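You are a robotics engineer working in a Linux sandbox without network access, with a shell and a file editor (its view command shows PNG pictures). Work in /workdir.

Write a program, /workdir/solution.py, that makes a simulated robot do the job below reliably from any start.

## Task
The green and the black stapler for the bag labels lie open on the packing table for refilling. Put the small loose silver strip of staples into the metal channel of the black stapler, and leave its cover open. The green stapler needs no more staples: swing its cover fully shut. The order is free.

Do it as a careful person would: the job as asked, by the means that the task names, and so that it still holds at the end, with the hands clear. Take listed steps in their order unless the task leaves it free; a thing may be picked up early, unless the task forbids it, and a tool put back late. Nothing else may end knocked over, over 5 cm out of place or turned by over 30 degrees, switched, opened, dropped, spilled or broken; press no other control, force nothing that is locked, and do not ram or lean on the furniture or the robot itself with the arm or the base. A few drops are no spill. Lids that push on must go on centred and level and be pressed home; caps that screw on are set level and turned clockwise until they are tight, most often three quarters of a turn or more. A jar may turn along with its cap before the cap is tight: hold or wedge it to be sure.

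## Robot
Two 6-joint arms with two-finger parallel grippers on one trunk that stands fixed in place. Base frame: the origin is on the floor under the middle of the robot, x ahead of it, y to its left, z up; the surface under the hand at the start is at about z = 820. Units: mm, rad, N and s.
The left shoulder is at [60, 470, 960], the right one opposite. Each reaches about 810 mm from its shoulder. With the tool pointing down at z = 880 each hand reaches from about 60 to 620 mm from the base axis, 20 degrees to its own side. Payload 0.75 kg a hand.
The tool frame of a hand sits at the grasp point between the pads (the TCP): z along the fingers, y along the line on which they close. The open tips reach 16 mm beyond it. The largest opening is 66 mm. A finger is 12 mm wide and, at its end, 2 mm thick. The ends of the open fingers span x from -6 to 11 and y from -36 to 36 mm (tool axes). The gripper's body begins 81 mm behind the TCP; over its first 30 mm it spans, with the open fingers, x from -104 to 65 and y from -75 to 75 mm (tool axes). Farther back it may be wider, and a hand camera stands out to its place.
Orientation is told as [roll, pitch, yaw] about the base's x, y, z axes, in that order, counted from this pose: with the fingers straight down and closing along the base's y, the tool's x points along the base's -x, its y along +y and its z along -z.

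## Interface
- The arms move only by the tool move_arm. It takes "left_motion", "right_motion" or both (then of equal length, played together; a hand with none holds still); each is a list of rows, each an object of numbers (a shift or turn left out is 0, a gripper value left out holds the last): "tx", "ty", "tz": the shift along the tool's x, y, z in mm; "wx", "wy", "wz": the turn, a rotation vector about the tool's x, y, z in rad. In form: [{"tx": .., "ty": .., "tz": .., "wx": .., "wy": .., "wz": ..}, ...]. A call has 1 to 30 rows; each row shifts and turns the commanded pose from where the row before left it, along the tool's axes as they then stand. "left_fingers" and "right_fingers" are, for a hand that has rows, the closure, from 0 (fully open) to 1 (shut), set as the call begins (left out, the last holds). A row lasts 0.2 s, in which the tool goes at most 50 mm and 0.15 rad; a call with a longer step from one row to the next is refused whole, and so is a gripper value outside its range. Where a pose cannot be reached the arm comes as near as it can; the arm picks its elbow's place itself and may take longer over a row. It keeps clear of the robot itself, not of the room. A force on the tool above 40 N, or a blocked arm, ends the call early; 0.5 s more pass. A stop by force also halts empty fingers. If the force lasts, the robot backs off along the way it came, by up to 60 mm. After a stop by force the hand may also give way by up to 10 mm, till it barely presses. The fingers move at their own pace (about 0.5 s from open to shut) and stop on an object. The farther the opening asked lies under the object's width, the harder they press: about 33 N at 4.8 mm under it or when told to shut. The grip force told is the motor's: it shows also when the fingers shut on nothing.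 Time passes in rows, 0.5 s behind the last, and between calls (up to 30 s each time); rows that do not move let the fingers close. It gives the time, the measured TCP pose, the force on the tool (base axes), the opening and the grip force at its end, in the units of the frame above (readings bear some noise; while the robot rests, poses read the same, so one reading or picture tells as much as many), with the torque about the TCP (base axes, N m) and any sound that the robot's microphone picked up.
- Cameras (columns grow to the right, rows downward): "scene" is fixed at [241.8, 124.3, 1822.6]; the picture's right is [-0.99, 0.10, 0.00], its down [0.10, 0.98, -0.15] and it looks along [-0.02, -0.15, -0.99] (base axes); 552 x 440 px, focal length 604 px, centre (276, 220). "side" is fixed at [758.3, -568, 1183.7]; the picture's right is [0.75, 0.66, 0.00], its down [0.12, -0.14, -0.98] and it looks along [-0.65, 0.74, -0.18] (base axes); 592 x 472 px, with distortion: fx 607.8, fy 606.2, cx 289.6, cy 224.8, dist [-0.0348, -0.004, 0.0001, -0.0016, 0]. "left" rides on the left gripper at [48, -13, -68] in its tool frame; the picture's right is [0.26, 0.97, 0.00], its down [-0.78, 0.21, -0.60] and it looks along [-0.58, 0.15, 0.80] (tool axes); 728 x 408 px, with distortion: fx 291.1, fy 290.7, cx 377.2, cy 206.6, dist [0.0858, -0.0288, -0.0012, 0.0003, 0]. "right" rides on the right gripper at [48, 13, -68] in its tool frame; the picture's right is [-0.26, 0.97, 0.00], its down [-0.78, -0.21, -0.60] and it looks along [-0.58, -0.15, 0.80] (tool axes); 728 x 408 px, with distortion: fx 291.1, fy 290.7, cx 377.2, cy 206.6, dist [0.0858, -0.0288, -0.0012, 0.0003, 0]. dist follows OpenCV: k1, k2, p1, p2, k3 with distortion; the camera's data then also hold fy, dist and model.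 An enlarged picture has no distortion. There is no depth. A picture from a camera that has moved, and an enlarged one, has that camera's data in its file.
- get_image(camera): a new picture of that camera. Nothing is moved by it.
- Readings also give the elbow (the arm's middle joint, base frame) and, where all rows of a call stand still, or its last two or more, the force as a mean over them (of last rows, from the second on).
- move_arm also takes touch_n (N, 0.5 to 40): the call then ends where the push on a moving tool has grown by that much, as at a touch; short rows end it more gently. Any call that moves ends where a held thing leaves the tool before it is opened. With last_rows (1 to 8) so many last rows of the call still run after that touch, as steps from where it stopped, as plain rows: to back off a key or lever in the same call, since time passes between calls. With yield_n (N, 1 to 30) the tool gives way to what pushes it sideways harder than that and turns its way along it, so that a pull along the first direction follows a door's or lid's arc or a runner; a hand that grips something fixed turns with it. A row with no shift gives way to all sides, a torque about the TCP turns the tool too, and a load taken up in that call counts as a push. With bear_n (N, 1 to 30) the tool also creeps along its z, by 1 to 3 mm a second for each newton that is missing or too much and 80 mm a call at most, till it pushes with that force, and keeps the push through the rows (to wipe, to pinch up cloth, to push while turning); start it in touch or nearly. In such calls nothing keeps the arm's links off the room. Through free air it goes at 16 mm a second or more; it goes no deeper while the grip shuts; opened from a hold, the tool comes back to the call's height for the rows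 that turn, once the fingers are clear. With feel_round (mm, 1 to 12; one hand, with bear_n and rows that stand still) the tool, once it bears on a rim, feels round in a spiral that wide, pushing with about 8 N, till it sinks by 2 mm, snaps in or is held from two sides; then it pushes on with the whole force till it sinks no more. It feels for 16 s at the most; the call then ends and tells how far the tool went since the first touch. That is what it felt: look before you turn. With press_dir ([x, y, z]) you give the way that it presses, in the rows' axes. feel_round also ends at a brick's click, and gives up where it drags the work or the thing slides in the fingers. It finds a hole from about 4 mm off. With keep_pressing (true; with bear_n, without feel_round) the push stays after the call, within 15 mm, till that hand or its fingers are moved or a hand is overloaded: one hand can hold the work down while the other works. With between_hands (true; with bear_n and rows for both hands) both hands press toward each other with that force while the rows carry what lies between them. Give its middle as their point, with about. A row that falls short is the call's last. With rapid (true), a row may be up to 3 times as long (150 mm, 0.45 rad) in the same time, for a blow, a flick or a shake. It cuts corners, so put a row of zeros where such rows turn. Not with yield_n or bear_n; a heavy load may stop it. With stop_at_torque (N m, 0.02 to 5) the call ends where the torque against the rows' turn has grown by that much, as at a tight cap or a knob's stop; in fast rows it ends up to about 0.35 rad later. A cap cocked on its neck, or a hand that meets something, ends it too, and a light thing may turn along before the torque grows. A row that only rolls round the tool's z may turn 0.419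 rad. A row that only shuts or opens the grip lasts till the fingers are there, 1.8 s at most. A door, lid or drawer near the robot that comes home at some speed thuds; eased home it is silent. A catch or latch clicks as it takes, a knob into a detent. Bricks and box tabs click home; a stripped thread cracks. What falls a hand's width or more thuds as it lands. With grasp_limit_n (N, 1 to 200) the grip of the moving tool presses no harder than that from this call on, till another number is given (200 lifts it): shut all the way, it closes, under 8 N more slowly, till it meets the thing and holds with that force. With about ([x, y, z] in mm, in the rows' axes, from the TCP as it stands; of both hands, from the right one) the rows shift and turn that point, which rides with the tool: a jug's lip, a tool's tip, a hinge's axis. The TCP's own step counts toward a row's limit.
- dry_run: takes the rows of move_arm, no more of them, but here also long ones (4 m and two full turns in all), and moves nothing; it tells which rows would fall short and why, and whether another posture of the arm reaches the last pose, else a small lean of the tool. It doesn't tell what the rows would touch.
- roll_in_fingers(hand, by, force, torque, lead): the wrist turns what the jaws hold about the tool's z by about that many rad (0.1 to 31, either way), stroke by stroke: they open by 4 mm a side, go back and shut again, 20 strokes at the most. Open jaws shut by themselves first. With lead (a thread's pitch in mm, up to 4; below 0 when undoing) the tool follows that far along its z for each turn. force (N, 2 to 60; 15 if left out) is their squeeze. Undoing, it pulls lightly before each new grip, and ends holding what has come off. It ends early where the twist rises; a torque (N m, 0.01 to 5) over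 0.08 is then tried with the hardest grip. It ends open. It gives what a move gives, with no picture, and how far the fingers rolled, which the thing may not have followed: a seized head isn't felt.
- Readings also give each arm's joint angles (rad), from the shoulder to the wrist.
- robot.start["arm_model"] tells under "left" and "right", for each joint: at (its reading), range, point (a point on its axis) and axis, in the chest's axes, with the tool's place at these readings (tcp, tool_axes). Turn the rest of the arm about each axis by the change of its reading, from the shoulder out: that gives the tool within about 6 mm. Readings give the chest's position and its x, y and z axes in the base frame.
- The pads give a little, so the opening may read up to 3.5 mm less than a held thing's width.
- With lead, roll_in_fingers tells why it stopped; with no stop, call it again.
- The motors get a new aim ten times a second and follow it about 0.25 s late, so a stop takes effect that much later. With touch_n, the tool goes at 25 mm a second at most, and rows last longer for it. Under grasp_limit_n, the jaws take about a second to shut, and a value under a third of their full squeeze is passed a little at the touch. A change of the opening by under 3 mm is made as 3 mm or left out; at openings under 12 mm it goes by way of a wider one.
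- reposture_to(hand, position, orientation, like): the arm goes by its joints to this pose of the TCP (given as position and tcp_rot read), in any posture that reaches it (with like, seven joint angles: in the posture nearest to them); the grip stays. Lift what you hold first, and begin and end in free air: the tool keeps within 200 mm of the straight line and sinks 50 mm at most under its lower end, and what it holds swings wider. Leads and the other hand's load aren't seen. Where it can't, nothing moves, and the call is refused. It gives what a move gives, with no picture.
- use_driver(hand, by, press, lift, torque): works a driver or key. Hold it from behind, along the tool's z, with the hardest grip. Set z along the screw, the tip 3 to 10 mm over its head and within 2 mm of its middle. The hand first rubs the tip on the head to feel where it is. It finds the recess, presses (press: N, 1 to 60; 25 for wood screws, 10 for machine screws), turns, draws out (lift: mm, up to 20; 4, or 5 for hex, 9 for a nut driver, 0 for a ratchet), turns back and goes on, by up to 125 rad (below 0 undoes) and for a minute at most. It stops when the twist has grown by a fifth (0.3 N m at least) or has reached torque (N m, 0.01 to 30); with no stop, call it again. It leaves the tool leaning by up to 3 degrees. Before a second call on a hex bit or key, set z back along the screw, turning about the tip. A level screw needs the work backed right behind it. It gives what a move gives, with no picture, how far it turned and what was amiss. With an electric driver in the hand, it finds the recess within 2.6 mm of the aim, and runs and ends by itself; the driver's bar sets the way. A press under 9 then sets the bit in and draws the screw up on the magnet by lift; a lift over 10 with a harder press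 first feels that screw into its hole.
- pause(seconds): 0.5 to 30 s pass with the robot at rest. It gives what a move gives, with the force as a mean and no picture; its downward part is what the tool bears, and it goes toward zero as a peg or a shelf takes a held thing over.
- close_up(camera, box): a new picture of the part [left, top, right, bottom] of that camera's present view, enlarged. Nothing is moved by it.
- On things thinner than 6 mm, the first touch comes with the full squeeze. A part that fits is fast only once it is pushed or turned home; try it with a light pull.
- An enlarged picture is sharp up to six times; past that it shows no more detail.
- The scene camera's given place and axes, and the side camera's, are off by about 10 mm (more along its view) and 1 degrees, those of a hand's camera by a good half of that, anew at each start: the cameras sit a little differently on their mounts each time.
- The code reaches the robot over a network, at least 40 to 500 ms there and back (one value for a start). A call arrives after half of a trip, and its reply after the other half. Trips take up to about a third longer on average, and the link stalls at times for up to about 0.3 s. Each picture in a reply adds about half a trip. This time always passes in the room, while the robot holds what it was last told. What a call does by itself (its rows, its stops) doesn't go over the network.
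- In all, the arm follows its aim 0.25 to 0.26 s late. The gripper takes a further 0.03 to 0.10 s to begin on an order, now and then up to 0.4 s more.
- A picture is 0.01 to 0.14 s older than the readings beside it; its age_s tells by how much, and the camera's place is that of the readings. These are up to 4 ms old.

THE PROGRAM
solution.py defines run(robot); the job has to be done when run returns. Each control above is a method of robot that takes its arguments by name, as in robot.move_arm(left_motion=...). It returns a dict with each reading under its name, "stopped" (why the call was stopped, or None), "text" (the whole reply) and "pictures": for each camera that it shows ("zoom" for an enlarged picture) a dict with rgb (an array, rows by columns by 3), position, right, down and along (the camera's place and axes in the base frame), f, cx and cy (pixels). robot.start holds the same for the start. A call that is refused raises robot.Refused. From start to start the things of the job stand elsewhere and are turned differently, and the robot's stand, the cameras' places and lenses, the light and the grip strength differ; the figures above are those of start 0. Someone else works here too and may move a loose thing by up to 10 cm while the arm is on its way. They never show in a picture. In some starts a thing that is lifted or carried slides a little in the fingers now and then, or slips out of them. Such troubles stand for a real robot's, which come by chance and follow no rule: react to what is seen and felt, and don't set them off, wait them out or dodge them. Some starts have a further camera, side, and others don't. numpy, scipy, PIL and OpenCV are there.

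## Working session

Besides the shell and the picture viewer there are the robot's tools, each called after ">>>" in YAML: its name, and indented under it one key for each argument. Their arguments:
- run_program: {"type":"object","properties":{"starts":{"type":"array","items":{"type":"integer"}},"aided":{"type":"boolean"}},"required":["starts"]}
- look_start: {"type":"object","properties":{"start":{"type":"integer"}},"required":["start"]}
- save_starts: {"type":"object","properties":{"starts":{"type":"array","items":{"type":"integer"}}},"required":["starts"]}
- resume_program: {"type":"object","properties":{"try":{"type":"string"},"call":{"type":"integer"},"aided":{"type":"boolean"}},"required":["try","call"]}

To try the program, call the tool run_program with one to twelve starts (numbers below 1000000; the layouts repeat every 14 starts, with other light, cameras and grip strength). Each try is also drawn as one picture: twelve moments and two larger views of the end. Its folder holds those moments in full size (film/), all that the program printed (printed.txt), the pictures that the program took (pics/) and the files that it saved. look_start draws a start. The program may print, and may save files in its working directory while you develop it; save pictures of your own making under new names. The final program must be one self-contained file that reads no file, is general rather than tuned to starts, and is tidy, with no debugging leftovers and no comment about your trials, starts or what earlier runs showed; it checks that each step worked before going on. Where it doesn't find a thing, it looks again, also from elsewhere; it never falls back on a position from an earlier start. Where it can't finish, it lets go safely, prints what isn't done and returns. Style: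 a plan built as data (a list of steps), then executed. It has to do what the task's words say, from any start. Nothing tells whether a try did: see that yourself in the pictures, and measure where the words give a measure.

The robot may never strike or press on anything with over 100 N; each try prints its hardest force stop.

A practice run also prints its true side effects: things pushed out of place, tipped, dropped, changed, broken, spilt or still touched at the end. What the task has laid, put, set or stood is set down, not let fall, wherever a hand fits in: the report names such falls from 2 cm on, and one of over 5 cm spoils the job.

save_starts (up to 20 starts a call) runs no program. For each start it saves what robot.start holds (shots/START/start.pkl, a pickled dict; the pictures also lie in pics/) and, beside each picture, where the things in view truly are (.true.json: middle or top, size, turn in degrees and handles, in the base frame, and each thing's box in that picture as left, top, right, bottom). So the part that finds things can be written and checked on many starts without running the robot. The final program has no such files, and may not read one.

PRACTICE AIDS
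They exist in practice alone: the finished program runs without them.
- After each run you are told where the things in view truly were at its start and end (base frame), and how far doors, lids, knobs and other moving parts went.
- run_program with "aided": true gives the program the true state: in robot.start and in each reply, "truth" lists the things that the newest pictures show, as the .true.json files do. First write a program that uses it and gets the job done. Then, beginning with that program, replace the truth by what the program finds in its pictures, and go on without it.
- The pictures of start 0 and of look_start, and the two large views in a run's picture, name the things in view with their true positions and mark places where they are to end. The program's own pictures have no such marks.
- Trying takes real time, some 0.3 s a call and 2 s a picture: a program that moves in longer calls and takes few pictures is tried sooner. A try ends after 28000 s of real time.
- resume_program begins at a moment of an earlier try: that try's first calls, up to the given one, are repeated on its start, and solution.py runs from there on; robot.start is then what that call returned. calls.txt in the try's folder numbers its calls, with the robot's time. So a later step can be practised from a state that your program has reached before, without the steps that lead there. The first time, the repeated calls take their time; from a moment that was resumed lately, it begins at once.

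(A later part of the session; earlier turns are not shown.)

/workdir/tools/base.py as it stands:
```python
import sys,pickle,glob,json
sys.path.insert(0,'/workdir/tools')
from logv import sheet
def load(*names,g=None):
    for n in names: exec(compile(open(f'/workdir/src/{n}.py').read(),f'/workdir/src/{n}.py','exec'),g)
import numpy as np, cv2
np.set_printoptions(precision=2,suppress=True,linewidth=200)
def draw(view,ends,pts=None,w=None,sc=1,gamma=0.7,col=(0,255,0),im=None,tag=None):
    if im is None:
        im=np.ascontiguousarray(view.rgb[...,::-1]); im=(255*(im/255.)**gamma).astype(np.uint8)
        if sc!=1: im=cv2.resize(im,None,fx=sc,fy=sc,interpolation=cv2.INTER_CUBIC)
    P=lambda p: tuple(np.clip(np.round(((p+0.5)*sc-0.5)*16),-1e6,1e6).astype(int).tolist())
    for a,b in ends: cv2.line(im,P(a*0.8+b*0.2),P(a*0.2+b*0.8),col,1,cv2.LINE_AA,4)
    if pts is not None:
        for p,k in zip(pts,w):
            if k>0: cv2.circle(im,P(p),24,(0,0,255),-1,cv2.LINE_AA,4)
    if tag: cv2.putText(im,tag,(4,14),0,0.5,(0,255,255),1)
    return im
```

```bash
cd /workdir && cat src/b_view.py src/c_things.py
```

```text
TABLE = 820.0
STEP, LINE, GREY_RIM, GREEN_RIM = range(4)      # Kinds of edge: any step, a glint, outlines against the wood.
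RANDOM = np.random.default_rng(0)


class View:
    """An undistorted picture with the pose of its camera (x right, y down, z along the view)."""

    def __init__(self, picture):
        self.f, self.centre = picture["f"], np.array([picture["cx"], picture["cy"]]) - 0.5
        self.rgb, self.free = picture["rgb"], np.ones(picture["rgb"].shape[:2], np.float32)
        if picture.get("dist") is not None:
            lens = lambda fy: np.array([[self.f, 0, self.centre[0]], [0, fy, self.centre[1]], [0, 0, 1]])
            self.rgb, self.free = (cv2.undistort(image, lens(picture["fy"]), np.array(picture["dist"], float), None, lens(self.f))
                                   for image in (self.rgb, self.free))
        axes = np.column_stack([picture["right"], picture["down"], picture["along"]])
        self.frame = pose(picture["position"], Rotation.from_matrix(axes).as_matrix())
        self.size = np.array(self.rgb.shape[1::-1])
        self.soft = cv2.GaussianBlur(self.rgb.astype(np.float32), (0, 0), 0.7) + 8

    def pixels(self, points, frame=None):
        """Where points appear, with the camera at its own pose or at the given one."""
        local = carry(inverse(self.frame if frame is None else frame), points)
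        return local[..., :2] / np.maximum(local[..., 2:], 1.0) * self.f + self.centre

    def hide(self, points, frame, margin):
        """Marks what a convex body with these corners covers as not to be used."""
        hull = cv2.convexHull(np.clip(self.pixels(points, frame), -2e4, 2e4).astype(np.int32))
        cv2.fillConvexPoly(self.free, hull, 0)
        cv2.polylines(self.free, [hull], True, 0, 2 * int(margin) + 1)


def sample(image, pixels, outside=0.0):
    """The image's values at any array of pixel positions."""
    flat = np.asarray(pixels, np.float32).reshape(-1, 2)
    padded = np.zeros((-(-len(flat) // 1024) * 1024, 2), np.float32)
    padded[:len(flat)] = np.clip(flat, -1e4, 1e4)
    values = cv2.remap(image, padded.reshape(-1, 1024, 2), None, cv2.INTER_LINEAR,
                       borderMode=cv2.BORDER_CONSTANT, borderValue=(outside,) * 4)
    return values.reshape(-1, *image.shape[2:])[:len(flat)].reshape(np.shape(pixels)[:-1] + image.shape[2:])


def block(xs, ys, zs):
    """All points that have one of the given values in each coordinate."""
    return np.stack(np.meshgrid(xs, ys, zs, indexing="ij"), -1).reshape(-1, 3).astype(float)


def split(edges, length):
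    """Cuts edges (pairs of points) into pieces of about that length."""
    pieces = []
    for start, end in np.asarray(edges, float):
        knots = np.linspace(start + (end - start) * 0.04, end - (end - start) * 0.04,
                            max(1, round(np.linalg.norm(end - start) / length)) + 1)
        pieces += zip(knots[:-1], knots[1:])
    return np.array(pieces).reshape(-1, 2, 3)


def outline(view, corners, frame):
    """The pairs of a convex body's corners that form its outline, each with the outside on the side of its normal."""
    order = cv2.convexHull(view.pixels(corners, frame).astype(np.float32), clockwise=True, returnPoints=False).ravel()
    return np.stack([order, np.roll(order, -1)], 1)


def covered(corners, pixels):
    """Which of the pixels lie within the convex hull of the corner pixels."""
    hull = cv2.convexHull(corners.astype(np.float32))
    return np.array([cv2.pointPolygonTest(hull, (float(x), float(y)), False) > 0 for x, y in pixels], bool)


def across(ends):
    """Unit normals of image segments."""
    run = ends[..., 1, :] - ends[..., 0, :]
    return run[..., ::-1] * [-1, 1] / np.maximum(np.linalg.norm(run, axis=-1, keepdims=True), 1e-6)


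def misses(ends, pixels):
    """Signed distances of pixels from the lines through image segments."""
    return ((pixels - ends[:, 0]) * across(ends)).sum(-1)


def edge_profiles(view, ends, kinds, reach):
    """For each image segment the strength of its kind of edge at each half pixel across it (NaN where it is hidden)."""
    shifts = np.arange(-2 * reach - 4, 2 * reach + 5) / 2
    along = ends[:, None, 0] + np.linspace(0.05, 0.95, 12)[:, None] * (ends[:, None, 1] - ends[:, None, 0])
    grid = along[:, :, None] + shifts[:, None] * across(ends)[:, None, None]
    colours = sample(view.soft, grid, 8.0).mean(1)
    colours /= colours.mean(1, keepdims=True)
    at = lambda values, offset: values[:, 4 + offset:values.shape[1] - 4 + offset]
    steps, light = at(colours, 1) - at(colours, -1), colours.mean(-1)
    brighter, warmer = steps.mean(-1), steps @ [2, 0, -2]
    strength = np.choose(kinds[:, None], [
        np.hypot(brighter, warmer),
        np.maximum(at(light, 0) - np.maximum(at(light, -4), at(light, 4)), 0),
        np.hypot(0.5 * brighter, np.maximum(warmer, 0)),
        np.maximum(steps @ [1, -2, 1], 0)])
    seen = sample(view.free, grid).min(1) > 0.99
    return shifts[4:-4], np.where(at(seen, -4) & at(seen, 4), strength, np.nan)


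def find_edges(view, ends, kinds, reach):
    """The clearest edge near each image segment: a pixel on it, its weight, and whether the segment is in sight."""
    shifts, strength = edge_profiles(view, ends, kinds, int(np.ceil(2 * reach)) + 1)
    peak = (strength[:, 1:-1] > strength[:, :-2]) & (strength[:, 1:-1] >= strength[:, 2:])
    merit = np.where(peak, np.sqrt(strength[:, 1:-1]) * np.exp(-0.5 * (shifts[1:-1] / reach) ** 2), 0)
    best, rows, found = merit.argmax(1) + 1, np.arange(len(ends)), peak.any(1)
    before, top, after = (np.where(found, strength[rows, best + k], 0) for k in (-1, 0, 1))
    shift = shifts[best] + 0.25 * (before - after) / np.minimum(before - 2 * top + after, -1e-9)
    weight = np.clip((top - 0.02) / 0.05, 0, 1)
    return ends.mean(1) + shift[:, None] * across(ends), weight, ~np.isnan(strength[:, len(shifts) // 2])


class Belief:
    """A Gaussian estimate of some parameters."""

    def __init__(self, mean, cov):
        self.mean = np.array(mean, float)
        self.cov = np.diag(np.square(cov)).astype(float) if np.ndim(cov) == 1 else cov
        self.root = np.linalg.cholesky(self.cov)

    def loosened(self, spread):
        return Belief(self.mean, self.cov + np.diag(np.square(spread)))

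    def measured(self, residuals, guess=None):
        """The estimate after a measurement whose residuals are in standard deviations."""
        start = np.zeros(len(self.mean)) if guess is None else np.linalg.solve(self.root, guess - self.mean)
        fit = least_squares(lambda z: np.r_[z, residuals(self.mean + self.root @ z)], start, method="lm", max_nfev=400)
        return Belief(self.mean + self.root @ fit.x, self.root @ np.linalg.inv(fit.jac.T @ fit.jac) @ self.root.T)


def search_edges(view, belief, place, kinds, guess, spread):
    """The parameters within spread standard deviations of the guess that put most of the segments on edges."""
    ends = place(guess)
    slopes = np.array([misses(ends, place(guess + 0.02 * column).mean(1)) / 0.02 for column in belief.root.T])
    width = np.linalg.norm(slopes, axis=0) * spread
    reach = int(np.clip(3 * width.max(), 4, 120))
    strength = edge_profiles(view, ends, kinds, reach)[1]
    merit = np.where(np.isnan(strength), 0.15, np.minimum(strength / 0.12, 1.5) ** 0.8)
    offset, rows = np.linalg.solve(belief.root, guess - belief.mean), np.arange(len(ends))
    cloud = RANDOM.normal(0, spread, (12000, len(guess)))
    metric = slopes @ slopes.T / len(ends)
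    for blur in np.geomspace(max(np.median(width) / 4, 1.0), 0.6, 7):
        smooth = ndimage.gaussian_filter1d(ndimage.maximum_filter1d(merit, 2 * int(blur) + 1, axis=1), 1.5 * blur, axis=1)
        index = np.clip(np.rint(2 * (cloud @ slopes + reach)).astype(int), 0, 4 * reach)
        score = smooth[rows, index].sum(1) * 60 / len(ends) - 0.25 * ((cloud + offset) ** 2).sum(1)
        best = cloud[np.argsort(-score)[:150]]
        jitter = np.linalg.cholesky(np.linalg.inv(metric * len(guess) / blur ** 2 + np.eye(len(guess)) / (0.4 * spread) ** 2))
        cloud = np.vstack([best, np.repeat(best, 30, 0) + RANDOM.normal(size=(4500, len(guess))) @ jitter.T])
    return guess + belief.root @ best[0]


def match_edges(view, belief, place, kinds, noise):
    """Fits the image segments place(parameters) to the picture, each good to noise pixels.

    Gives the new estimate and, for each segment, how well it lies on an edge (0 to 1; NaN where it is hidden)."""
    guess = belief.mean
    for spread in (1.0, 0.3):
        guess = search_edges(view, belief, place, kinds, guess, spread)
    for reach in (2.0, 1.2):
        pixels, weight, _ = find_edges(view, place(guess), kinds, reach * max(noise, 1.0))

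        def residuals(x):
            miss = misses(place(x), pixels) / noise
            return 0.6 * weight * miss / (1 + miss ** 2) ** 0.25

        result = belief.measured(residuals, guess)
        guess = result.mean
    pixels, weight, seen = find_edges(view, place(guess), kinds, max(noise, 1.0))
    return result, np.where(seen, weight * (np.abs(misses(place(guess), pixels)) < 1 + noise), np.nan)


GREY, DARK, GREEN, WOOD, NOT_WOOD = range(5)


def colour_classes(view):
    """How well each pixel suits each of the five colour classes."""
    red, green, blue = np.moveaxis(np.log(view.soft), -1, 0)
    ramp = lambda values, zero, one: np.clip((values - zero) / (one - zero), 0, 1)
    warmth, lime, light = red - blue, green - red, (red + green + blue) / 3
    wood = (warmth > 0.25) & (lime > -0.35) & (lime < 0) & (view.free > 0.99)
    usual = [np.median(values[wood]) if wood.any() else 0.5 for values in (warmth, lime, light)]
    greenish = ramp(lime - usual[1], 0.15, 0.28) * ramp(green - blue, 0.25, 0.45)
    grey = ramp(warmth, 0.6 * usual[0], 0.25 * usual[0]) * (1 - greenish)
    dark = grey * ramp(light - usual[2], 0.1, -0.3)
    wood = (1 - grey) * (1 - greenish) * ramp(lime - usual[1], -0.25, -0.12)
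    classes = np.dstack([grey, dark, greenish, wood, 1 - wood]).astype(np.float32)
    classes[view.free < 0.99] = 0.4
    return classes


def lying(x, y, yaw):
    """The frame of something that lies on the table."""
    return pose([x, y, TABLE], turn(Z * yaw))


def hinged(points, angle):
    """Points of a part that turns about a stapler's pivot, at that angle or at each of several."""
    cos, sin = np.cos(angle)[..., None], np.sin(angle)[..., None]
    along, side, up = np.moveaxis(points, -1, 0)
    return np.stack([along * cos - up * sin, side + 0 * cos, along * sin + up * cos + Stapler.PIVOT], -1)


def rectangle(first, last, half, height):
    """The four edges of a level rectangle, the outside on the side of their normals when seen from above."""
    corners = np.array([[first, -half, height], [last, -half, height], [last, half, height], [first, half, height]])
    return np.stack([corners, np.roll(corners, -1, 0)], 1)


def mirrored(points):
    """The points of a thing's right side, followed by those of its left side in reverse order."""
    return np.vstack([points, np.array(points)[::-1] * [1, -1, 1]])


class Strip:
    """The strip of staples, its origin in the middle of its underside. Parameters: x, y, yaw."""
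    name, LENGTH, WIDTH, HEIGHT = "strip of staples", 25.0, 9.0, 5.0
    corners = block([-LENGTH / 2, LENGTH / 2], [-WIDTH / 2, WIDTH / 2], [0, HEIGHT])
    rim = split(rectangle(-LENGTH / 2, LENGTH / 2, WIDTH / 2, HEIGHT), 2.5)
    anchor, marks = Z * HEIGHT, block([-12, 12], [0], [HEIGHT])
    coarse, slack, least_score, least_support = np.array([1.5, 1.5, 0.08]), 0.03, 0.55, 0.7
    bounds = np.array([[], []])

    def body(self, params):
        return self.corners

    def patches(self, params):
        """Groups of points, each with the colour class that it shows."""
        around = np.vstack([block([-12, -4, 4, 12], [-10, 10], [3]), block([-19, 19], [-4, 4], [3])])
        return [(block([-10, -5, 0, 5, 10], [-2.5, 0, 2.5], [self.HEIGHT]), GREY), (around, WOOD)]

    def edges(self, view, camera, params):
        """A function from the parameters to pieces of edge in the thing's frame, and their kinds."""
        return lambda _: self.rim, np.full(len(self.rim), GREY_RIM)


class Stapler:
    """A stapler, its origin under the pivot. Parameters: x, y, yaw, the angles of the cover and of the magazine."""
    PIVOT, WALL, FLOOR = 19.0, -2.5, -9.0       # The pivot's height; the channel's heights over the pivot's line.
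    RISE, OPEN, SHUT = np.radians([14, 139, 18.5])
    anchor, marks = np.array([30, 0, 22]), block([0, 100], [0], [20])
    coarse, slack, least_score, least_support = np.array([3, 3, 0.04, 0.06, 0.004]), 0.1, 0.5, 0.5

    def __init__(self, name, length, colour, lowest):
        self.name, self.length, self.colour = name, length, colour
        self.bounds = np.array([[lowest, self.RISE], [self.OPEN, self.RISE]])
        self.base = mirrored([[16, -12.4, 6.5], [length - 22, -12.4, 5.4], [length, -12.4, 3.9]])
        self.magazine = block([5, length - 6.8], [-6.9, 6.9], [self.WALL, -10.7])
        self.cover = mirrored([[along, -11.2, up] for along, up in (
            (5, -2.7), (length - 7, -2.7), (length - 0.5, 2.3), (length - 2.5, 9), (length - 24, 12.5), (5, 13))])

    def body(self, params):
        """Points all over the stapler, in its frame."""
        spots = np.linspace(-13, self.length, 18)
        return np.vstack([block(spots, [-13, 13], [6]), block([-13, 0, 13], [-15, 15], [19, 31]),
                          hinged(block(spots[2:] - 7, [-7, 7], [self.WALL]), params[4]),
                          hinged(block(spots[2:], [-12, 0, 12], [-3, 13]), params[3])])

    def patches(self, params):
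        """Groups of points, each with the colour class that it shows."""
        spots = np.linspace(18, self.length - 10, 7)
        metal = np.vstack([hinged(block(spots, [-3, 3], [-4]), self.RISE), block(spots, [-8, 8], [5])])
        around = np.vstack([block(spots, [-30, 30], [15]), block([self.length + 25], [-8, 8], [20])])
        cover = hinged(block(spots + 4, [-7, 7], [5]), params[:, 3])
        beside = hinged(np.vstack([block(spots[2:], [-24, 24], [5]), block([self.length + 14], [-6, 6], [5])]), params[:, 3])
        return [(metal, NOT_WOOD), (around, WOOD), (cover, self.colour), (beside, WOOD)]

    def edges(self, view, camera, params):
        """A function from the parameters to pieces of edge in the thing's frame, and their kinds."""
        front = self.length - 6.8
        walls = rectangle(16, front, 6.85, self.WALL)
        cover, magazine = hinged(self.cover, params[3]), hinged(self.magazine, params[4])
        parts = [(None, split(np.stack([self.base[:-1], self.base[1:]], 1), 7), GREY_RIM, [cover, magazine]),
                 (3, split(self.cover[outline(view, cover, camera)], 7), GREEN_RIM if self.colour == GREEN else GREY_RIM, []),
                 (4, split(walls[[0, 2]], 7), STEP, [cover]),
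                 (4, split(walls[[1]], 3), GREY_RIM, [cover]),
                 (4, split(rectangle(front - 15.5, front, 4.5, self.FLOOR + 5)[[3]], 3), STEP, [cover])]
        if view.f / np.linalg.norm(camera[:3, 3] - self.anchor) > 4:
            parts += [(4, split(rectangle(16, front - 3, 5.7, self.WALL)[[0, 2]], 4), LINE, [cover]),
                      (4, split(rectangle(12, 29.6, 4.4, -7)[:3], 3), LINE, [cover])]
        swung = lambda hinge, pieces, x: pieces if hinge is None else hinged(pieces, x[hinge])
        shown, kinds = [], []
        for hinge, pieces, kind, screens in parts:
            middles = view.pixels(swung(hinge, pieces, params).mean(1), camera)
            seen = pieces[:, :, 0].min(1) > 11
            for screen in screens:
                seen &= ~covered(view.pixels(screen, camera), middles)
            shown.append((hinge, pieces[seen]))
            kinds += [kind] * seen.sum()
        return lambda x: np.concatenate([swung(hinge, pieces, x) for hinge, pieces in shown]), np.array(kinds)


def spot(view, thing, low, high):
    """The parameters between the bounds with which the thing's colours suit the picture best, and a score from 0 to 1."""
    low, high = np.array(low, float), np.array(high, float)
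    classes = colour_classes(view)
    scale = view.f / abs(view.frame[2, 3] - TABLE)
    maps = [cv2.GaussianBlur(classes[..., k], (0, 0), max(0.8 * scale, 0.3)) for k in range(5)]

    def project(points, params):
        cos, sin = np.cos(params[:, 2:3]), np.sin(params[:, 2:3])
        x, y, z = np.moveaxis(points, -1, 0)
        return view.pixels(np.stack([params[:, :1] + x * cos - y * sin, params[:, 1:2] + x * sin + y * cos,
                                     TABLE + z + 0 * cos], -1))

    def scores(params):
        fits = [sample(maps[colour], project(points, params), 0.3).mean(1) for points, colour in thing.patches(params)]
        return np.prod(fits, 0) ** (2 / len(fits))

    cloud = RANDOM.uniform(low, high, (400000, len(low)))
    middles = project(thing.anchor[None], cloud)[:, 0]
    nearby = cv2.blur(maps[WOOD], (int(70 * scale) + 1,) * 2)
    cloud = cloud[np.argsort(-np.minimum(sample(maps[NOT_WOOD], middles), 0.6) * np.minimum(sample(nearby, middles), 0.3),
                             kind="stable")[:30000]]
    for step in (3.0, 2.0, 1.2, 0.7, 0.4, 0.2):
        best = cloud[np.argsort(-scores(cloud))[:200]]
        jitter = RANDOM.normal(size=(4000, len(low))) * thing.coarse * step / 1.5
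        cloud = np.vstack([best, np.clip(np.repeat(best, 20, 0) + jitter, low, high)])
    return best[0], scores(best[:1])[0]
```

```bash
cd /workdir && cat src/d_hand.py
```

```text
FINGER_END = np.array([[5, 0, 0], [5, 1.5, 0], [-5, 0, 0], [-5, 1.5, 0]])
FINGER_RISE = np.array([[0.21, 0.107, -1], [0.2, 0.45, -1], [-0.34, 0.09, -1], [-0.34, 0.45, -1]])
HAND_BOXES = np.array([     # Corners (x, distance from the middle in y, height over the tips) of the parts behind the fingers.
    [[-22, 0, 85], [22, 77, 115]],
    [[-37, 0, 100], [37, 45, 240]],
    [[20, 0, 80], [68, 28, 112]],
    [[-114, 0, 103], [-30, 27, 152]]])


def fingers(opening, length):
    """The corners of the last part of each finger, in the hand's frame."""
    corners = np.vstack([FINGER_END, FINGER_END + FINGER_RISE * length]) + Y * opening / 2
    return corners * [1, -1, 1], corners


def adjusted(frame, error):
    """The frame shifted by error[:3] and turned about its origin by error[3:6], both in its parent's axes."""
    return pose(frame[:3, 3] + error[:3], turn(error[3:6]) @ frame[:3, :3])


def fit_fingers(view, belief, mount, opening):
    """Refines the estimate of how the camera sits on the hand by the outline of the fingers."""
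    pieces = []
    for corners in fingers(opening, 24):
        pairs = outline(view, corners, adjusted(mount, belief.mean))
        pieces += list(split(corners[pairs[pairs.min(1) < 4]], 3))
    pieces = np.array(pieces)
    return match_edges(view, belief, lambda x: view.pixels(pieces, adjusted(mount, x)), np.full(len(pieces), GREY_RIM), 0.7)


def clearance(points, frame, opening):
    """How far the nearest of the points lies from a hand at that pose (0 or less inside it)."""
    local = carry(inverse(frame), points)
    x, y, height = local[:, 0], np.abs(local[:, 1]), -local[:, 2]
    rise = np.minimum(height, 60)
    finger = np.max([-height, height - 90, (x - 5 - 0.35 * rise) / 1.06, (-5 - 0.37 * rise - x) / 1.06,
                     (y - opening / 2 - 1.5 - 0.45 * rise) / 1.1], 0)
    spots = np.stack([x, y, height], 1)[:, None]
    outside = np.maximum(np.maximum(HAND_BOXES[:, 0] - spots, spots - HAND_BOXES[:, 1]), 0)
    return min(finger.min(), np.linalg.norm(outside, axis=-1).min())


class Hand(Arm):
    """An arm with its camera."""

    def __init__(self, robot, side):
        super().__init__(robot, side)
        self.nominal = inverse(self.pose) @ View(robot.start["pictures"][side]).frame
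        self.mount, self.calibrated = self.nominal, False
        self.lens = View(robot.start["pictures"][side])
        self.error, self.doubt = np.zeros(6), 0.06

    def look(self, points=None, margin=10.0, masked=True):
        """A picture from the hand's camera, enlarged to the points (in the hand's frame) if there are any."""
        if points is None:
            view = View(self.robot.get_image(camera=self.side)["pictures"][self.side])
        else:
            pixels, size = self.lens.pixels(points, self.mount), self.lens.size
            low, high = np.clip(pixels.min(0) - margin, 0, size), np.clip(pixels.max(0) + margin, 0, size)
            half = size / 2 * np.clip(((high - low) / size).max(), 1 / 6, 1)
            middle = np.clip((low + high) / 2, half, size - half)
            box = np.rint(np.r_[middle - half, middle + half]).astype(int).tolist()
            view = View(self.robot.close_up(camera=self.side, box=box)["pictures"]["zoom"])
        view.hand = view.frame @ inverse(self.nominal)
        if masked:
            for corners in fingers(self.opening, 55):
                view.hide(corners, self.mount, 1.2 * view.f / self.lens.f + 1)
        return view

    def calibrate(self):
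        """Finds how the camera sits on the hand from pictures of the fingers at two openings."""
        belief, good = Belief(np.zeros(6), [5.5] * 3 + [0.008] * 3), True
        for opening in (10.0, 66.0):
            self.grip(opening)
            view = self.look(np.vstack(fingers(opening, 8)), 50, masked=False)
            belief, support = fit_fingers(view, belief, self.nominal, self.opening)
            good &= np.nansum(support) > 0.6 * len(support)
        if good:
            self.mount, self.calibrated = adjusted(self.nominal, belief.mean), True

    def eased(self, frame, point, bend=1.1):
        """The pose, swung about the point toward the shoulder as far as it takes to keep the elbow well bent."""
        axis = np.cross(point - self.chain.points[0], Z)
        for angle in np.arange(0, 0.8, 0.04):
            swung = about(point, axis * angle / np.linalg.norm(axis)) @ frame
            if self.chain.ease(swung) > bend:
                break
        return swung

    def aimed(self, point, yaw, distance):
        """A pose from which the camera sees the point, above the fingertips, at that distance."""
        frame = tool_pose((0, 0, 0), yaw)
        ray = X * 20 - self.mount[:3, 3]
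        frame[:3, 3] = point - carry(frame, self.mount[:3, 3] + ray * distance / np.linalg.norm(ray))
        return self.eased(frame, point)

    def bearing(self, point):
        """The direction from the shoulder to the point."""
        return np.arctan2(*(point - self.chain.points[0])[1::-1])


class Track:
    """Where a thing lies, estimated together with the error of the pose that the hand reads near it.

    The estimate holds the error's shift and turn, then the thing's parameters."""

    def __init__(self, hand, thing, params):
        self.hand, self.thing, self.seen_from = hand, thing, None
        self.belief = Belief(np.r_[hand.error, params], np.r_[6, 6, 6, hand.doubt, hand.doubt, hand.doubt, 100, 100, 1, thing.coarse[3:]])

    @property
    def params(self):
        return self.belief.mean[6:]

    @property
    def frame(self):
        return lying(*self.params[:3])

    def true(self, read):
        return adjusted(read, self.belief.mean)

    def read(self, true):
        return adjusted(true, -self.belief.mean)

    def loosen(self, spread):
        """Allows for a move of the thing by about that much in each parameter."""
        self.belief = self.belief.loosened(np.r_[np.zeros(6), spread])

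    def look(self, points, margin):
        """A picture enlarged to these points of the thing, with a margin in mm."""
        points = carry(inverse(self.true(self.hand.pose)) @ self.frame, points)
        return self.hand.look(points, margin * self.hand.lens.f / np.linalg.norm(points.mean(0) - self.hand.mount[:3, 3]))

    def camera(self, view, x):
        """The camera's pose in the thing's frame."""
        return inverse(lying(*x[6:9])) @ adjusted(view.hand, x) @ self.hand.mount

    def advance(self, view):
        """Allows for the change of the hand's error since the last picture."""
        if self.seen_from is not None:
            way = np.linalg.norm(view.hand[:3, 3] - self.seen_from[:3, 3])
            angle = np.linalg.norm(turn_of(inverse(self.seen_from) @ view.hand))
            shift, spin = 0.3 + 0.02 * way + 8 * angle, 0.002 + 0.0001 * way + 0.02 * angle
            self.belief = self.belief.loosened(np.r_[[shift] * 3, [spin] * 3, np.zeros(len(self.params))])
        self.seen_from = view.hand
        view.frame = self.true(view.hand) @ self.hand.mount

    def spot(self, view, low, high):
        """Looks for the thing anywhere between these bounds of its parameters; False if it isn't there."""
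        self.advance(view)
        params, score = spot(view, self.thing, low, high)
        self.score = score
        if score < self.thing.least_score:
            return False
        marks = self.thing.marks
        seen = view.pixels(carry(lying(*params[:3]), marks))
        size = view.f / np.linalg.norm(lying(*params[:3])[:3, 3] - view.frame[:3, 3]) * self.thing.coarse[0]
        cov = self.belief.cov.copy()
        cov[6:], cov[:, 6:] = 0, 0
        cov[6:, 6:] = np.diag(np.square(np.r_[100, 100, 1, 2 * self.thing.coarse[3:]]))
        self.belief = rough = Belief(np.r_[self.belief.mean[:6], params], cov).measured(
            lambda x: (view.pixels(marks, self.camera(view, x)) - seen).ravel() / size)
        found = self.match(view)
        self.belief = Belief((self.belief.mean + rough.mean) / 2, rough.cov)
        return found

    def match(self, view):
        """Fits the thing's edges to the picture; False, and nothing learnt, if they aren't there."""
        self.advance(view)
        camera = self.camera(view, self.belief.mean)
        pieces, kinds = self.thing.edges(view, camera, self.params)
        noise = np.hypot(0.4, self.thing.slack * view.f / np.linalg.norm(camera[:3, 3] - self.thing.anchor))
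        place = lambda x: view.pixels(pieces(x[6:]), self.camera(view, x))
        belief, support = match_edges(view, self.belief, place, kinds, noise)
        self.last = (place(belief.mean), support, kinds, pieces)
        self.support = np.nansum(support) / max(np.isfinite(support).sum(), 0.3 * len(support))
        if self.support < self.thing.least_support:
            return False
        self.belief = belief
        view.frame = self.true(view.hand) @ self.hand.mount
        spread = np.sqrt(np.diag(belief.cov)[3:6]).max()
        if spread < 0.025:
            self.hand.error, self.hand.doubt = belief.mean[:6] * [0, 0, 1, 1, 1, 1], 0.03
        return True
```

```bash
cd /workdir && cat src/e_job.py src/dev.py src/t_job.py tools/build.sh tools/lv.py
```

```text
STRIP = Strip()
BLACK_STAPLER = Stapler("black stapler", 123.0, DARK, Stapler.OPEN - 0.1)
GREEN_STAPLER = Stapler("green stapler", 104.5, GREEN, Stapler.SHUT)
WORK_AREA = np.array([[170.0, -450.0], [600.0, 480.0]])
SAFE_HEIGHT = TABLE + 160.0
SEAT = 66.0             # Where along the channel, from the pivot, the middle of the strip goes.


def limits(thing, area):
    """The bounds of a thing's parameters if it lies anywhere in that area."""
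    return np.hstack([area, [[-4.0], [4.0]], thing.bounds])


def holding(hold):
    """The hand's pose in the frame of the strip that it holds: so far along it, so high, leaning by so much."""
    return tool_pose((hold[0], 0, hold[1]), 0.0, hold[2])


class Job:
    """The steps of the job and what they have found out."""

    def __init__(self, robot):
        self.robot = robot
        self.left, self.right = Hand(robot, "left"), Hand(robot, "right")
        self.places, self.tracks = {}, {}
        self.hold = None

    def rise(self, hand):
        """Takes the hand up to where nothing on the table is in its way."""
        if hand.pose[2, 3] < SAFE_HEIGHT - 30:
            point = hand.pose[:3, 3]
            back = hand.pose @ pose(-Z * 45)
            hand.follow(between(hand.pose, back) + between(back, hand.eased(pose(Z * (SAFE_HEIGHT - back[2, 3])) @ back, point)))
        hand.regain_command()

    def park(self, hand):
        """Takes the hand to its own side, out of the scene camera's view of the table."""
        goal = tool_pose([300, 520 if hand is self.left else -520, TABLE + 280], 0.0)
        if np.linalg.norm(hand.pose[:3, 3] - goal[:3, 3]) > 40:
            self.rise(hand)
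            hand.go(goal, step=40)

    def overview(self):
        """Notes roughly where the things lie, as the scene camera shows them."""
        for hand in (self.left, self.right):
            self.park(hand)
        view = View(self.robot.get_image(camera="scene")["pictures"]["scene"])
        for thing in (STRIP, BLACK_STAPLER, GREEN_STAPLER):
            params, score = spot(view, thing, *limits(thing, WORK_AREA))
            if score > thing.least_score:
                self.places[thing] = params

    def guesses(self, hand, thing):
        """Where to look for a thing: where it was last seen, where the scene camera shows it now, then all over."""
        if thing in self.places:
            yield self.places.pop(thing)
        self.overview()
        if thing in self.places:
            yield self.places.pop(thing)
        side = 1 if hand is self.left else -1
        for x, y in ((330, 60), (330, 200), (330, 340), (430, 270), (430, 130), (400, 0)):
            yield np.r_[x, side * y, hand.bearing(np.array([x, side * y, 0])), thing.bounds[1]]

    def lookout(self, hand, thing, params):
        """A pose from which the hand's camera sees the thing well: a stapler from the side."""
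        point = carry(lying(*params[:3]), thing.anchor)
        yaw = hand.bearing(point)
        if thing is not STRIP:
            yaw = min(params[2] + np.array([1.7, -1.7]), key=lambda angle: abs(wrapped(angle - yaw)))
        return hand.aimed(point, yaw, 270)

    def find(self, hand, thing):
        """Finds the thing with the hand's camera."""
        for params in self.guesses(hand, thing):
            self.rise(hand)
            hand.go(self.lookout(hand, thing, params), step=40)
            if not hand.calibrated:
                hand.calibrate()
            if hand.opening < 55:
                hand.grip(66)
            track = Track(hand, thing, params)
            if track.spot(hand.look(), *limits(thing, params[:2] + [[-140], [140]])):
                self.tracks[thing], self.places[thing] = track, track.params
                return
        raise Setback(f"the {thing.name} isn't to be seen")

    def sight(self, thing, margin, points=None):
        """Checks that the thing is where it's expected, and refines its place."""
        track = self.tracks[thing]
        view = track.look(thing.body(track.params) if points is None else points, margin)
        if self.hold is not None:
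            view.hide(carry(inverse(holding(self.hold)), Strip.corners * [1.2, 1.05, 1.2]), self.left.mount, 3)
        require(track.match(view), f"the {thing.name} isn't where it was")
        self.places[thing] = track.params
        return view

    def survey(self, hand, thing):
        """Finds a stapler and looks at it from two places, which also shows how the hand's readings are turned."""
        self.find(hand, thing)
        centre = self.lookout(hand, thing, self.places[thing])
        for shift in (45, -45):
            hand.go(hand.eased(centre @ pose(Y * shift), self.tracks[thing].frame[:3, 3], 0.9))
            self.sight(thing, 15)

    def pinch_cover(self):
        """Takes the cover of the green stapler by its sides."""
        hand, track = self.right, self.tracks[GREEN_STAPLER]

        def hold(back):
            angle = track.params[3]
            point = hinged(np.array([[80.0, 0, 4 if angle > np.pi / 2 + 0.1 else -2]]), angle)[0]
            return track.read(track.frame @ tool_pose(point, 0.0, np.clip(angle - 0.85, -0.5, 0.52)) @ pose(-Z * back))

        hand.grip(60)
        hand.go(hold(70))
        self.sight(GREEN_STAPLER, 15)
        hand.settle(hold(0), [2, 1, 2])
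        hand.grip(0, grasp_limit_n=10)
        require(18 < hand.opening < 28, "the fingers didn't close on the cover")

    def swing_cover(self):
        """Turns the pinched cover about its pivot, as far as the wrist allows or till its catch clicks, and lets go."""
        hand, track = self.right, self.tracks[GREEN_STAPLER]
        start, angle = track.true(hand.pose), track.params[3]
        pivot, axis = carry(track.frame, Z * Stapler.PIVOT), track.frame[:3, 1]
        at = lambda goal: track.read(about(pivot, axis * (angle - goal)) @ start)
        goal = min(max(angle - np.radians(62), Stapler.SHUT + np.radians(4)), angle)
        hand.clicked, home = False, goal < Stapler.SHUT + np.radians(12)
        hand.follow([at(a) for a in np.linspace(angle, goal, int((angle - goal) / 0.05) + 2)[1:]])
        while home and not hand.clicked and goal > Stapler.SHUT - np.radians(9):
            goal -= np.radians(2.5)
            hand.follow([at(goal)])
        self.latched = hand.clicked
        hand.grip(60)
        hand.go(hand.pose @ pose(-Z * 70))
        track.belief.mean[9] = max(goal, Stapler.SHUT)
        track.loosen([5, 5, 0.05, 0.08, 0])
        self.places[GREEN_STAPLER] = track.params
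        hand.go(track.read(self.lookout(hand, GREEN_STAPLER, track.params)))
        self.sight(GREEN_STAPLER, 20)

    def check_cover(self):
        angle = self.places[GREEN_STAPLER][3]
        require(self.latched and angle < Stapler.SHUT + np.radians(5), "the cover isn't home")

    def channel(self, first, last):
        """The corners of that stretch of the channel, in the black stapler's frame."""
        return hinged(block([first, last], [-7, 7], [Stapler.WALL]), Stapler.RISE)

    def seat(self, hold, height=0.0):
        """The true pose of the hand that holds the strip in line with the channel, the fingertips that high over its walls."""
        track = self.tracks[BLACK_STAPLER]
        channel = track.frame @ pose(Z * Stapler.PIVOT, turn(-Y * Stapler.RISE)) @ pose([SEAT, 0, Stapler.WALL])
        return channel @ holding((hold[0], height + 5 * abs(np.sin(hold[2])), hold[2]))

    def inspect_channel(self):
        """Looks into the channel from where the hand will bring the strip."""
        hand, track = self.left, self.tracks[BLACK_STAPLER]
        for lean in np.radians([0, 4, 8, 12, 16]):
            if hand.chain.ease(track.read(self.seat((0, 0, lean)))) > 1.0:
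                break
        for height, margin in ((90, 20), (45, 12), (18, 8)):
            goal = self.seat((0, 0, lean), height)
            hand.go(hand.eased(track.read(goal), goal[:3, 3] - Z * height, 0.9))
            self.sight(BLACK_STAPLER, margin, self.channel(5, 116))

    def grasp(self, flip, lean, roll):
        """The true pose of the hand with its fingertips beside the strip, just clear of the table."""
        frame = self.tracks[STRIP].frame @ tool_pose((0, 0, 0), flip, lean, roll)
        frame[2, 3] += 2.0 + 2.5 * abs(np.sin(lean)) + 3 * abs(np.sin(roll))
        return frame

    def choose_grasp(self, flips):
        """The way of taking the strip that keeps the hand clear of the stapler and the elbow bent, here and at the channel."""
        strip, stapler, chain = self.tracks[STRIP], self.tracks[BLACK_STAPLER], self.left.chain
        body = carry(stapler.frame, BLACK_STAPLER.body(stapler.params))
        options = []
        for lean in np.radians([0, 4, 8, 12, 16, -4]):
            there = chain.ease(stapler.read(self.seat((0, 0, lean))))
            for flip in flips:
                for roll in np.radians([0, 3, -3, 6, -6, 9, -9]):
                    frame = self.grasp(flip, lean, roll)
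                    angles = chain.posture(strip.read(frame))
                    room = min(clearance(body, frame @ pose(-Z * back), 20) for back in (0, 25, 50))
                    if angles is not None and room > 3:
                        cost = (15 * max(0.95 - angles[2], 0) + 15 * max(0.95 - there, 0) + max(20 - room, 0) / 6
                                + 3 * abs(lean) + 10 * abs(roll) + 0.1 * abs(angles[5]) ** 2)
                        options.append((cost, flip, lean, roll))
        require(options, "the hand can't get at the strip")
        return min(options)[1:]

    def pick_strip(self):
        """Closes in on the strip, looking all the way, and lifts it."""
        hand, track = self.left, self.tracks[STRIP]
        way = self.choose_grasp((0.0, np.pi))
        hand.grip(20)
        above = self.grasp(*way) @ pose(-Z * 70)
        hand.go(hand.eased(track.read(pose(Z * 70) @ above), track.frame[:3, 3]))
        self.sight(STRIP, 25)
        way = self.choose_grasp(way[:1])
        for back, tolerance in ((55, [4, 4, 4]), (22, [3, 3, 2]), (7, [2, 1, 1.5]), (0, [1.5, 0.8, 0.6])):
            goal = track.read(self.grasp(*way) @ pose(-Z * back))
            hand.settle(hand.eased(goal, track.frame[:3, 3], 0.8) if back > 30 else goal, tolerance)
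            self.sight(STRIP, 5 + back / 4)
        hand.settle(track.read(self.grasp(*way)), [2, 1, 0.8])
        hand.grip(0, grasp_limit_n=12)
        require(6 < hand.opening < 11, "the fingers didn't close on the strip")
        held = inverse(track.frame @ pose(axes=turn(Z * way[0]))) @ track.true(hand.pose)
        self.hold = np.array([held[0, 3], held[2, 3], np.arcsin(held[0, 2])])
        hand.go(hand.pose @ pose(-Z * 15))

    def route(self, goal):
        """A low path for the left hand to a true pose near the black stapler, around its cover."""
        hand, track = self.left, self.tracks[BLACK_STAPLER]
        body = carry(track.frame, BLACK_STAPLER.body(track.params))
        start = track.true(hand.pose)
        start[2, 3] = goal[2, 3]
        detours = [[]] + [[(along, side * apart) for along, apart in stops] for side in (1, -1) for stops in (
            [(SEAT, 50)], [(20, 90)], [(-30, 130)], [(-90, 140), (40, 70)], [(-210, 130), (-40, 130), (SEAT, 50)])]
        options = []
        for detour in detours:
            points = [carry(track.frame, [*stop, goal[2, 3] - TABLE]) for stop in detour]
            for late in range(len(points) + 1):
                stops = [start] + [pose(point, (start if k < late else goal)[:3, :3]) for k, point in enumerate(points)] + [goal]
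                path = [start] + [frame for a, b in zip(stops, stops[1:]) for frame in hand.chain.line(a, b, 15)]
                room = min(clearance(body, frame, 10) + max(0, 70 - np.linalg.norm(frame[:3, 3] - goal[:3, 3])) / 4 for frame in path)
                ease = min(hand.chain.ease(track.read(frame)) for frame in path[::3])
                options.append((max(30 - room, 0) + 40 * max(0.9 - ease, 0) + 0.05 * len(path), len(options), path))
        return [track.read(frame) for frame in min(options)[2]]

    def carry_strip(self):
        self.left.follow(self.route(self.seat(self.hold, 14)))
        self.sight(BLACK_STAPLER, 8, self.channel(5, 116))

    def insert_strip(self):
        hand, track = self.left, self.tracks[BLACK_STAPLER]
        for height, tolerance in ((9, [4, 1, 1.5]), (4.5, [4, 0.3, 0.7]), (0.5, [5, 0.5, 0.7])):
            hand.settle(track.read(self.seat(self.hold, height)), tolerance)
            self.sight(BLACK_STAPLER, 4, self.channel(25, SEAT + 10))
            keep(hand.look(carry(inverse(holding(self.hold)),Strip.corners),12),'held',mount=hand.mount,hold=self.hold,opening=hand.opening,post=(track.belief.mean.copy(),))
        hand.grip(20)
        self.hold = None
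        keep(track.look(self.channel(SEAT-18,SEAT+18),3),'rel',mount=hand.mount,opening=hand.opening,post=(track.belief.mean.copy(),))
        hand.go(hand.pose @ pose(-Z * 20))
        hand.grip(66)
        self.sight(BLACK_STAPLER, 8, self.channel(5, 116))
        keep(track.look(self.channel(SEAT-22,SEAT+22),3),'end',mount=hand.mount,opening=hand.opening,post=(track.belief.mean.copy(),))


import pickle, os
np.set_printoptions(precision=1, suppress=True, linewidth=250)
LOG = []; TRUTH = {}
def note(*a):
    with open('dev.txt', 'a') as f: print(*a, file=f)
def show(a, tag, goal=None):
    s = f"{tag} t={a.reply['clock']} p={a.pose[:3,3]} F={np.linalg.norm(a.reply[a.side+'_contact_force']):.0f} op={a.opening} elbow={a.angles[2]:.2f} lag={np.round((a.aim-a.angles)*1000).astype(int)}"
    if goal is not None: s += f" err={a.pose[:3,3]-goal[:3,3]} {turn_of(a.pose@inverse(goal))*1000}"
    extra = [l for l in a.reply['text'].split('\n') if not l.startswith(('left', 'right', 'chest', 'clock'))]
    note(s, a.reply['stopped'] or '', ' | '.join(extra)[:200])
def keep(view, tag, **more):
    LOG.append(dict(tag=f'{len(LOG)}{tag}', f=view.f, centre=view.centre, rgb=view.rgb, free=view.free > 0.99, frame=view.frame, hand=getattr(view, 'hand', None), **more))
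    with open('log.pkl', 'ab') as f: pickle.dump(LOG[-1], f)
    return LOG[-1]['tag']
def wrap(cls, name):
    def deco(fn):
        inner = getattr(cls, name)
        setattr(cls, name, lambda self, *a, **k: fn(inner, self, *a, **k))
    return deco
@wrap(Track, 'match')
def _(inner, self, view):
    prior, seen = self.belief, self.seen_from
    ok = inner(self, view); h = self.hand
    tag = keep(view, self.thing.name[0], ends=self.last[0], support=self.last[1], kinds=self.last[2], prior=(prior.mean.copy(), prior.cov), seen=seen,
               post=(self.belief.mean.copy(), self.belief.cov), mount=h.mount, opening=h.opening, thing=self.thing.name, ok=ok, angles=h.angles)
    rel = inverse(self.frame) @ self.true(view.hand); sd = np.sqrt(np.diag(self.belief.cov))
    before = inverse(lying(*prior.mean[6:9])) @ adjusted(view.hand, prior.mean)
    note(f"  {tag} {'ok' if ok else 'FAIL'} {self.support:.2f} z{view.f/291:.1f} tip={rel[:3,3]} d={rel[:3,3]-before[:3,3]} e={self.belief.mean[2]:.1f} {np.degrees(self.belief.mean[3:6])} p={self.params[:2].round()} {np.degrees(self.params[2:])}")
    return ok
@wrap(Track, 'spot')
def _(inner, self, view, low, high):
    ok = inner(self, view, low, high)
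    note(f"  spot {self.thing.name} {self.score:.2f}", keep(view, 'x') if self.score < self.thing.least_score else '')
    return ok
@wrap(Hand, 'calibrate')
def _(inner, self):
    inner(self); note('  calibrate', self.calibrated, self.mount[:3, 3] - self.nominal[:3, 3])
@wrap(Arm, 'send')
def _(inner, self, *a, **k):
    try: inner(self, *a, **k)
    except Setback:
        show(self, '    STOP'); raise
    F = np.linalg.norm(self.reply[self.side + '_contact_force'])
    if F > 33 or 'heard' in self.reply['text']: show(self, '    !')
@wrap(Job, 'choose_grasp')
def _(inner, self, flips):
    way = inner(self, flips); note('  grasp', np.degrees(way)); return way
def run(robot):
    J=Job(robot)
    J.overview()
    J.survey(J.left,BLACK_STAPLER); J.inspect_channel()
    for k in range(3):
      try:
        J.find(J.left,STRIP); J.pick_strip(); show(J.left,'picked'); note('hold',J.hold*[1,1,57.3])
        keep(J.left.look(carry(inverse(holding(J.hold)),Strip.corners),15),'held',mount=J.left.mount,hold=J.hold,opening=J.left.opening)
        J.carry_strip(); J.insert_strip(); break
      except Setback as e:
        print('setback',e); note('SETBACK',e); J.left.grip(30); J.hold=None
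#!/bin/bash
cd /workdir; cat "$@" > solution.py; python3 -m py_compile solution.py && rm -rf __pycache__
# lv.py RUN cols scale [tags/indices..] : overlays of logged fits
from base import *
def entries(run):
    out=[]
    with open(sorted(glob.glob(f'/workdir/runs/{run}*'))[-1]+'/log.pkl','rb') as f:
        while True:
            try: out.append(pickle.load(f))
            except EOFError: return out
class V: pass
def overlay(e,lines=True,tag=''):
    v=V(); v.rgb=e['rgb']; im=draw(v,[],tag=tag+e['tag'])
    if 'ends' in e and lines:
        s=e['support']; draw(v,e['ends'][s>0.3],im=im); draw(v,e['ends'][s<=0.3],col=(0,0,255),im=im)
    return im
if __name__=='__main__':
    ims=[]
    for run in sys.argv[1].split(','):
        L=entries(run); want=sys.argv[4:]
        for w in want or map(str,range(len(L))):
            raw=w.endswith('r'); w=w[:-1] if raw else w
            for e in ([L[int(w)]] if w.lstrip('-').isdigit() else [e for e in L if e['tag'].lstrip('0123456789')==w]): ims.append(overlay(e,not raw,run[4:]+' '))
    sheet(ims,int(sys.argv[2]),'/workdir/view/m.png',float(sys.argv[3]))
```

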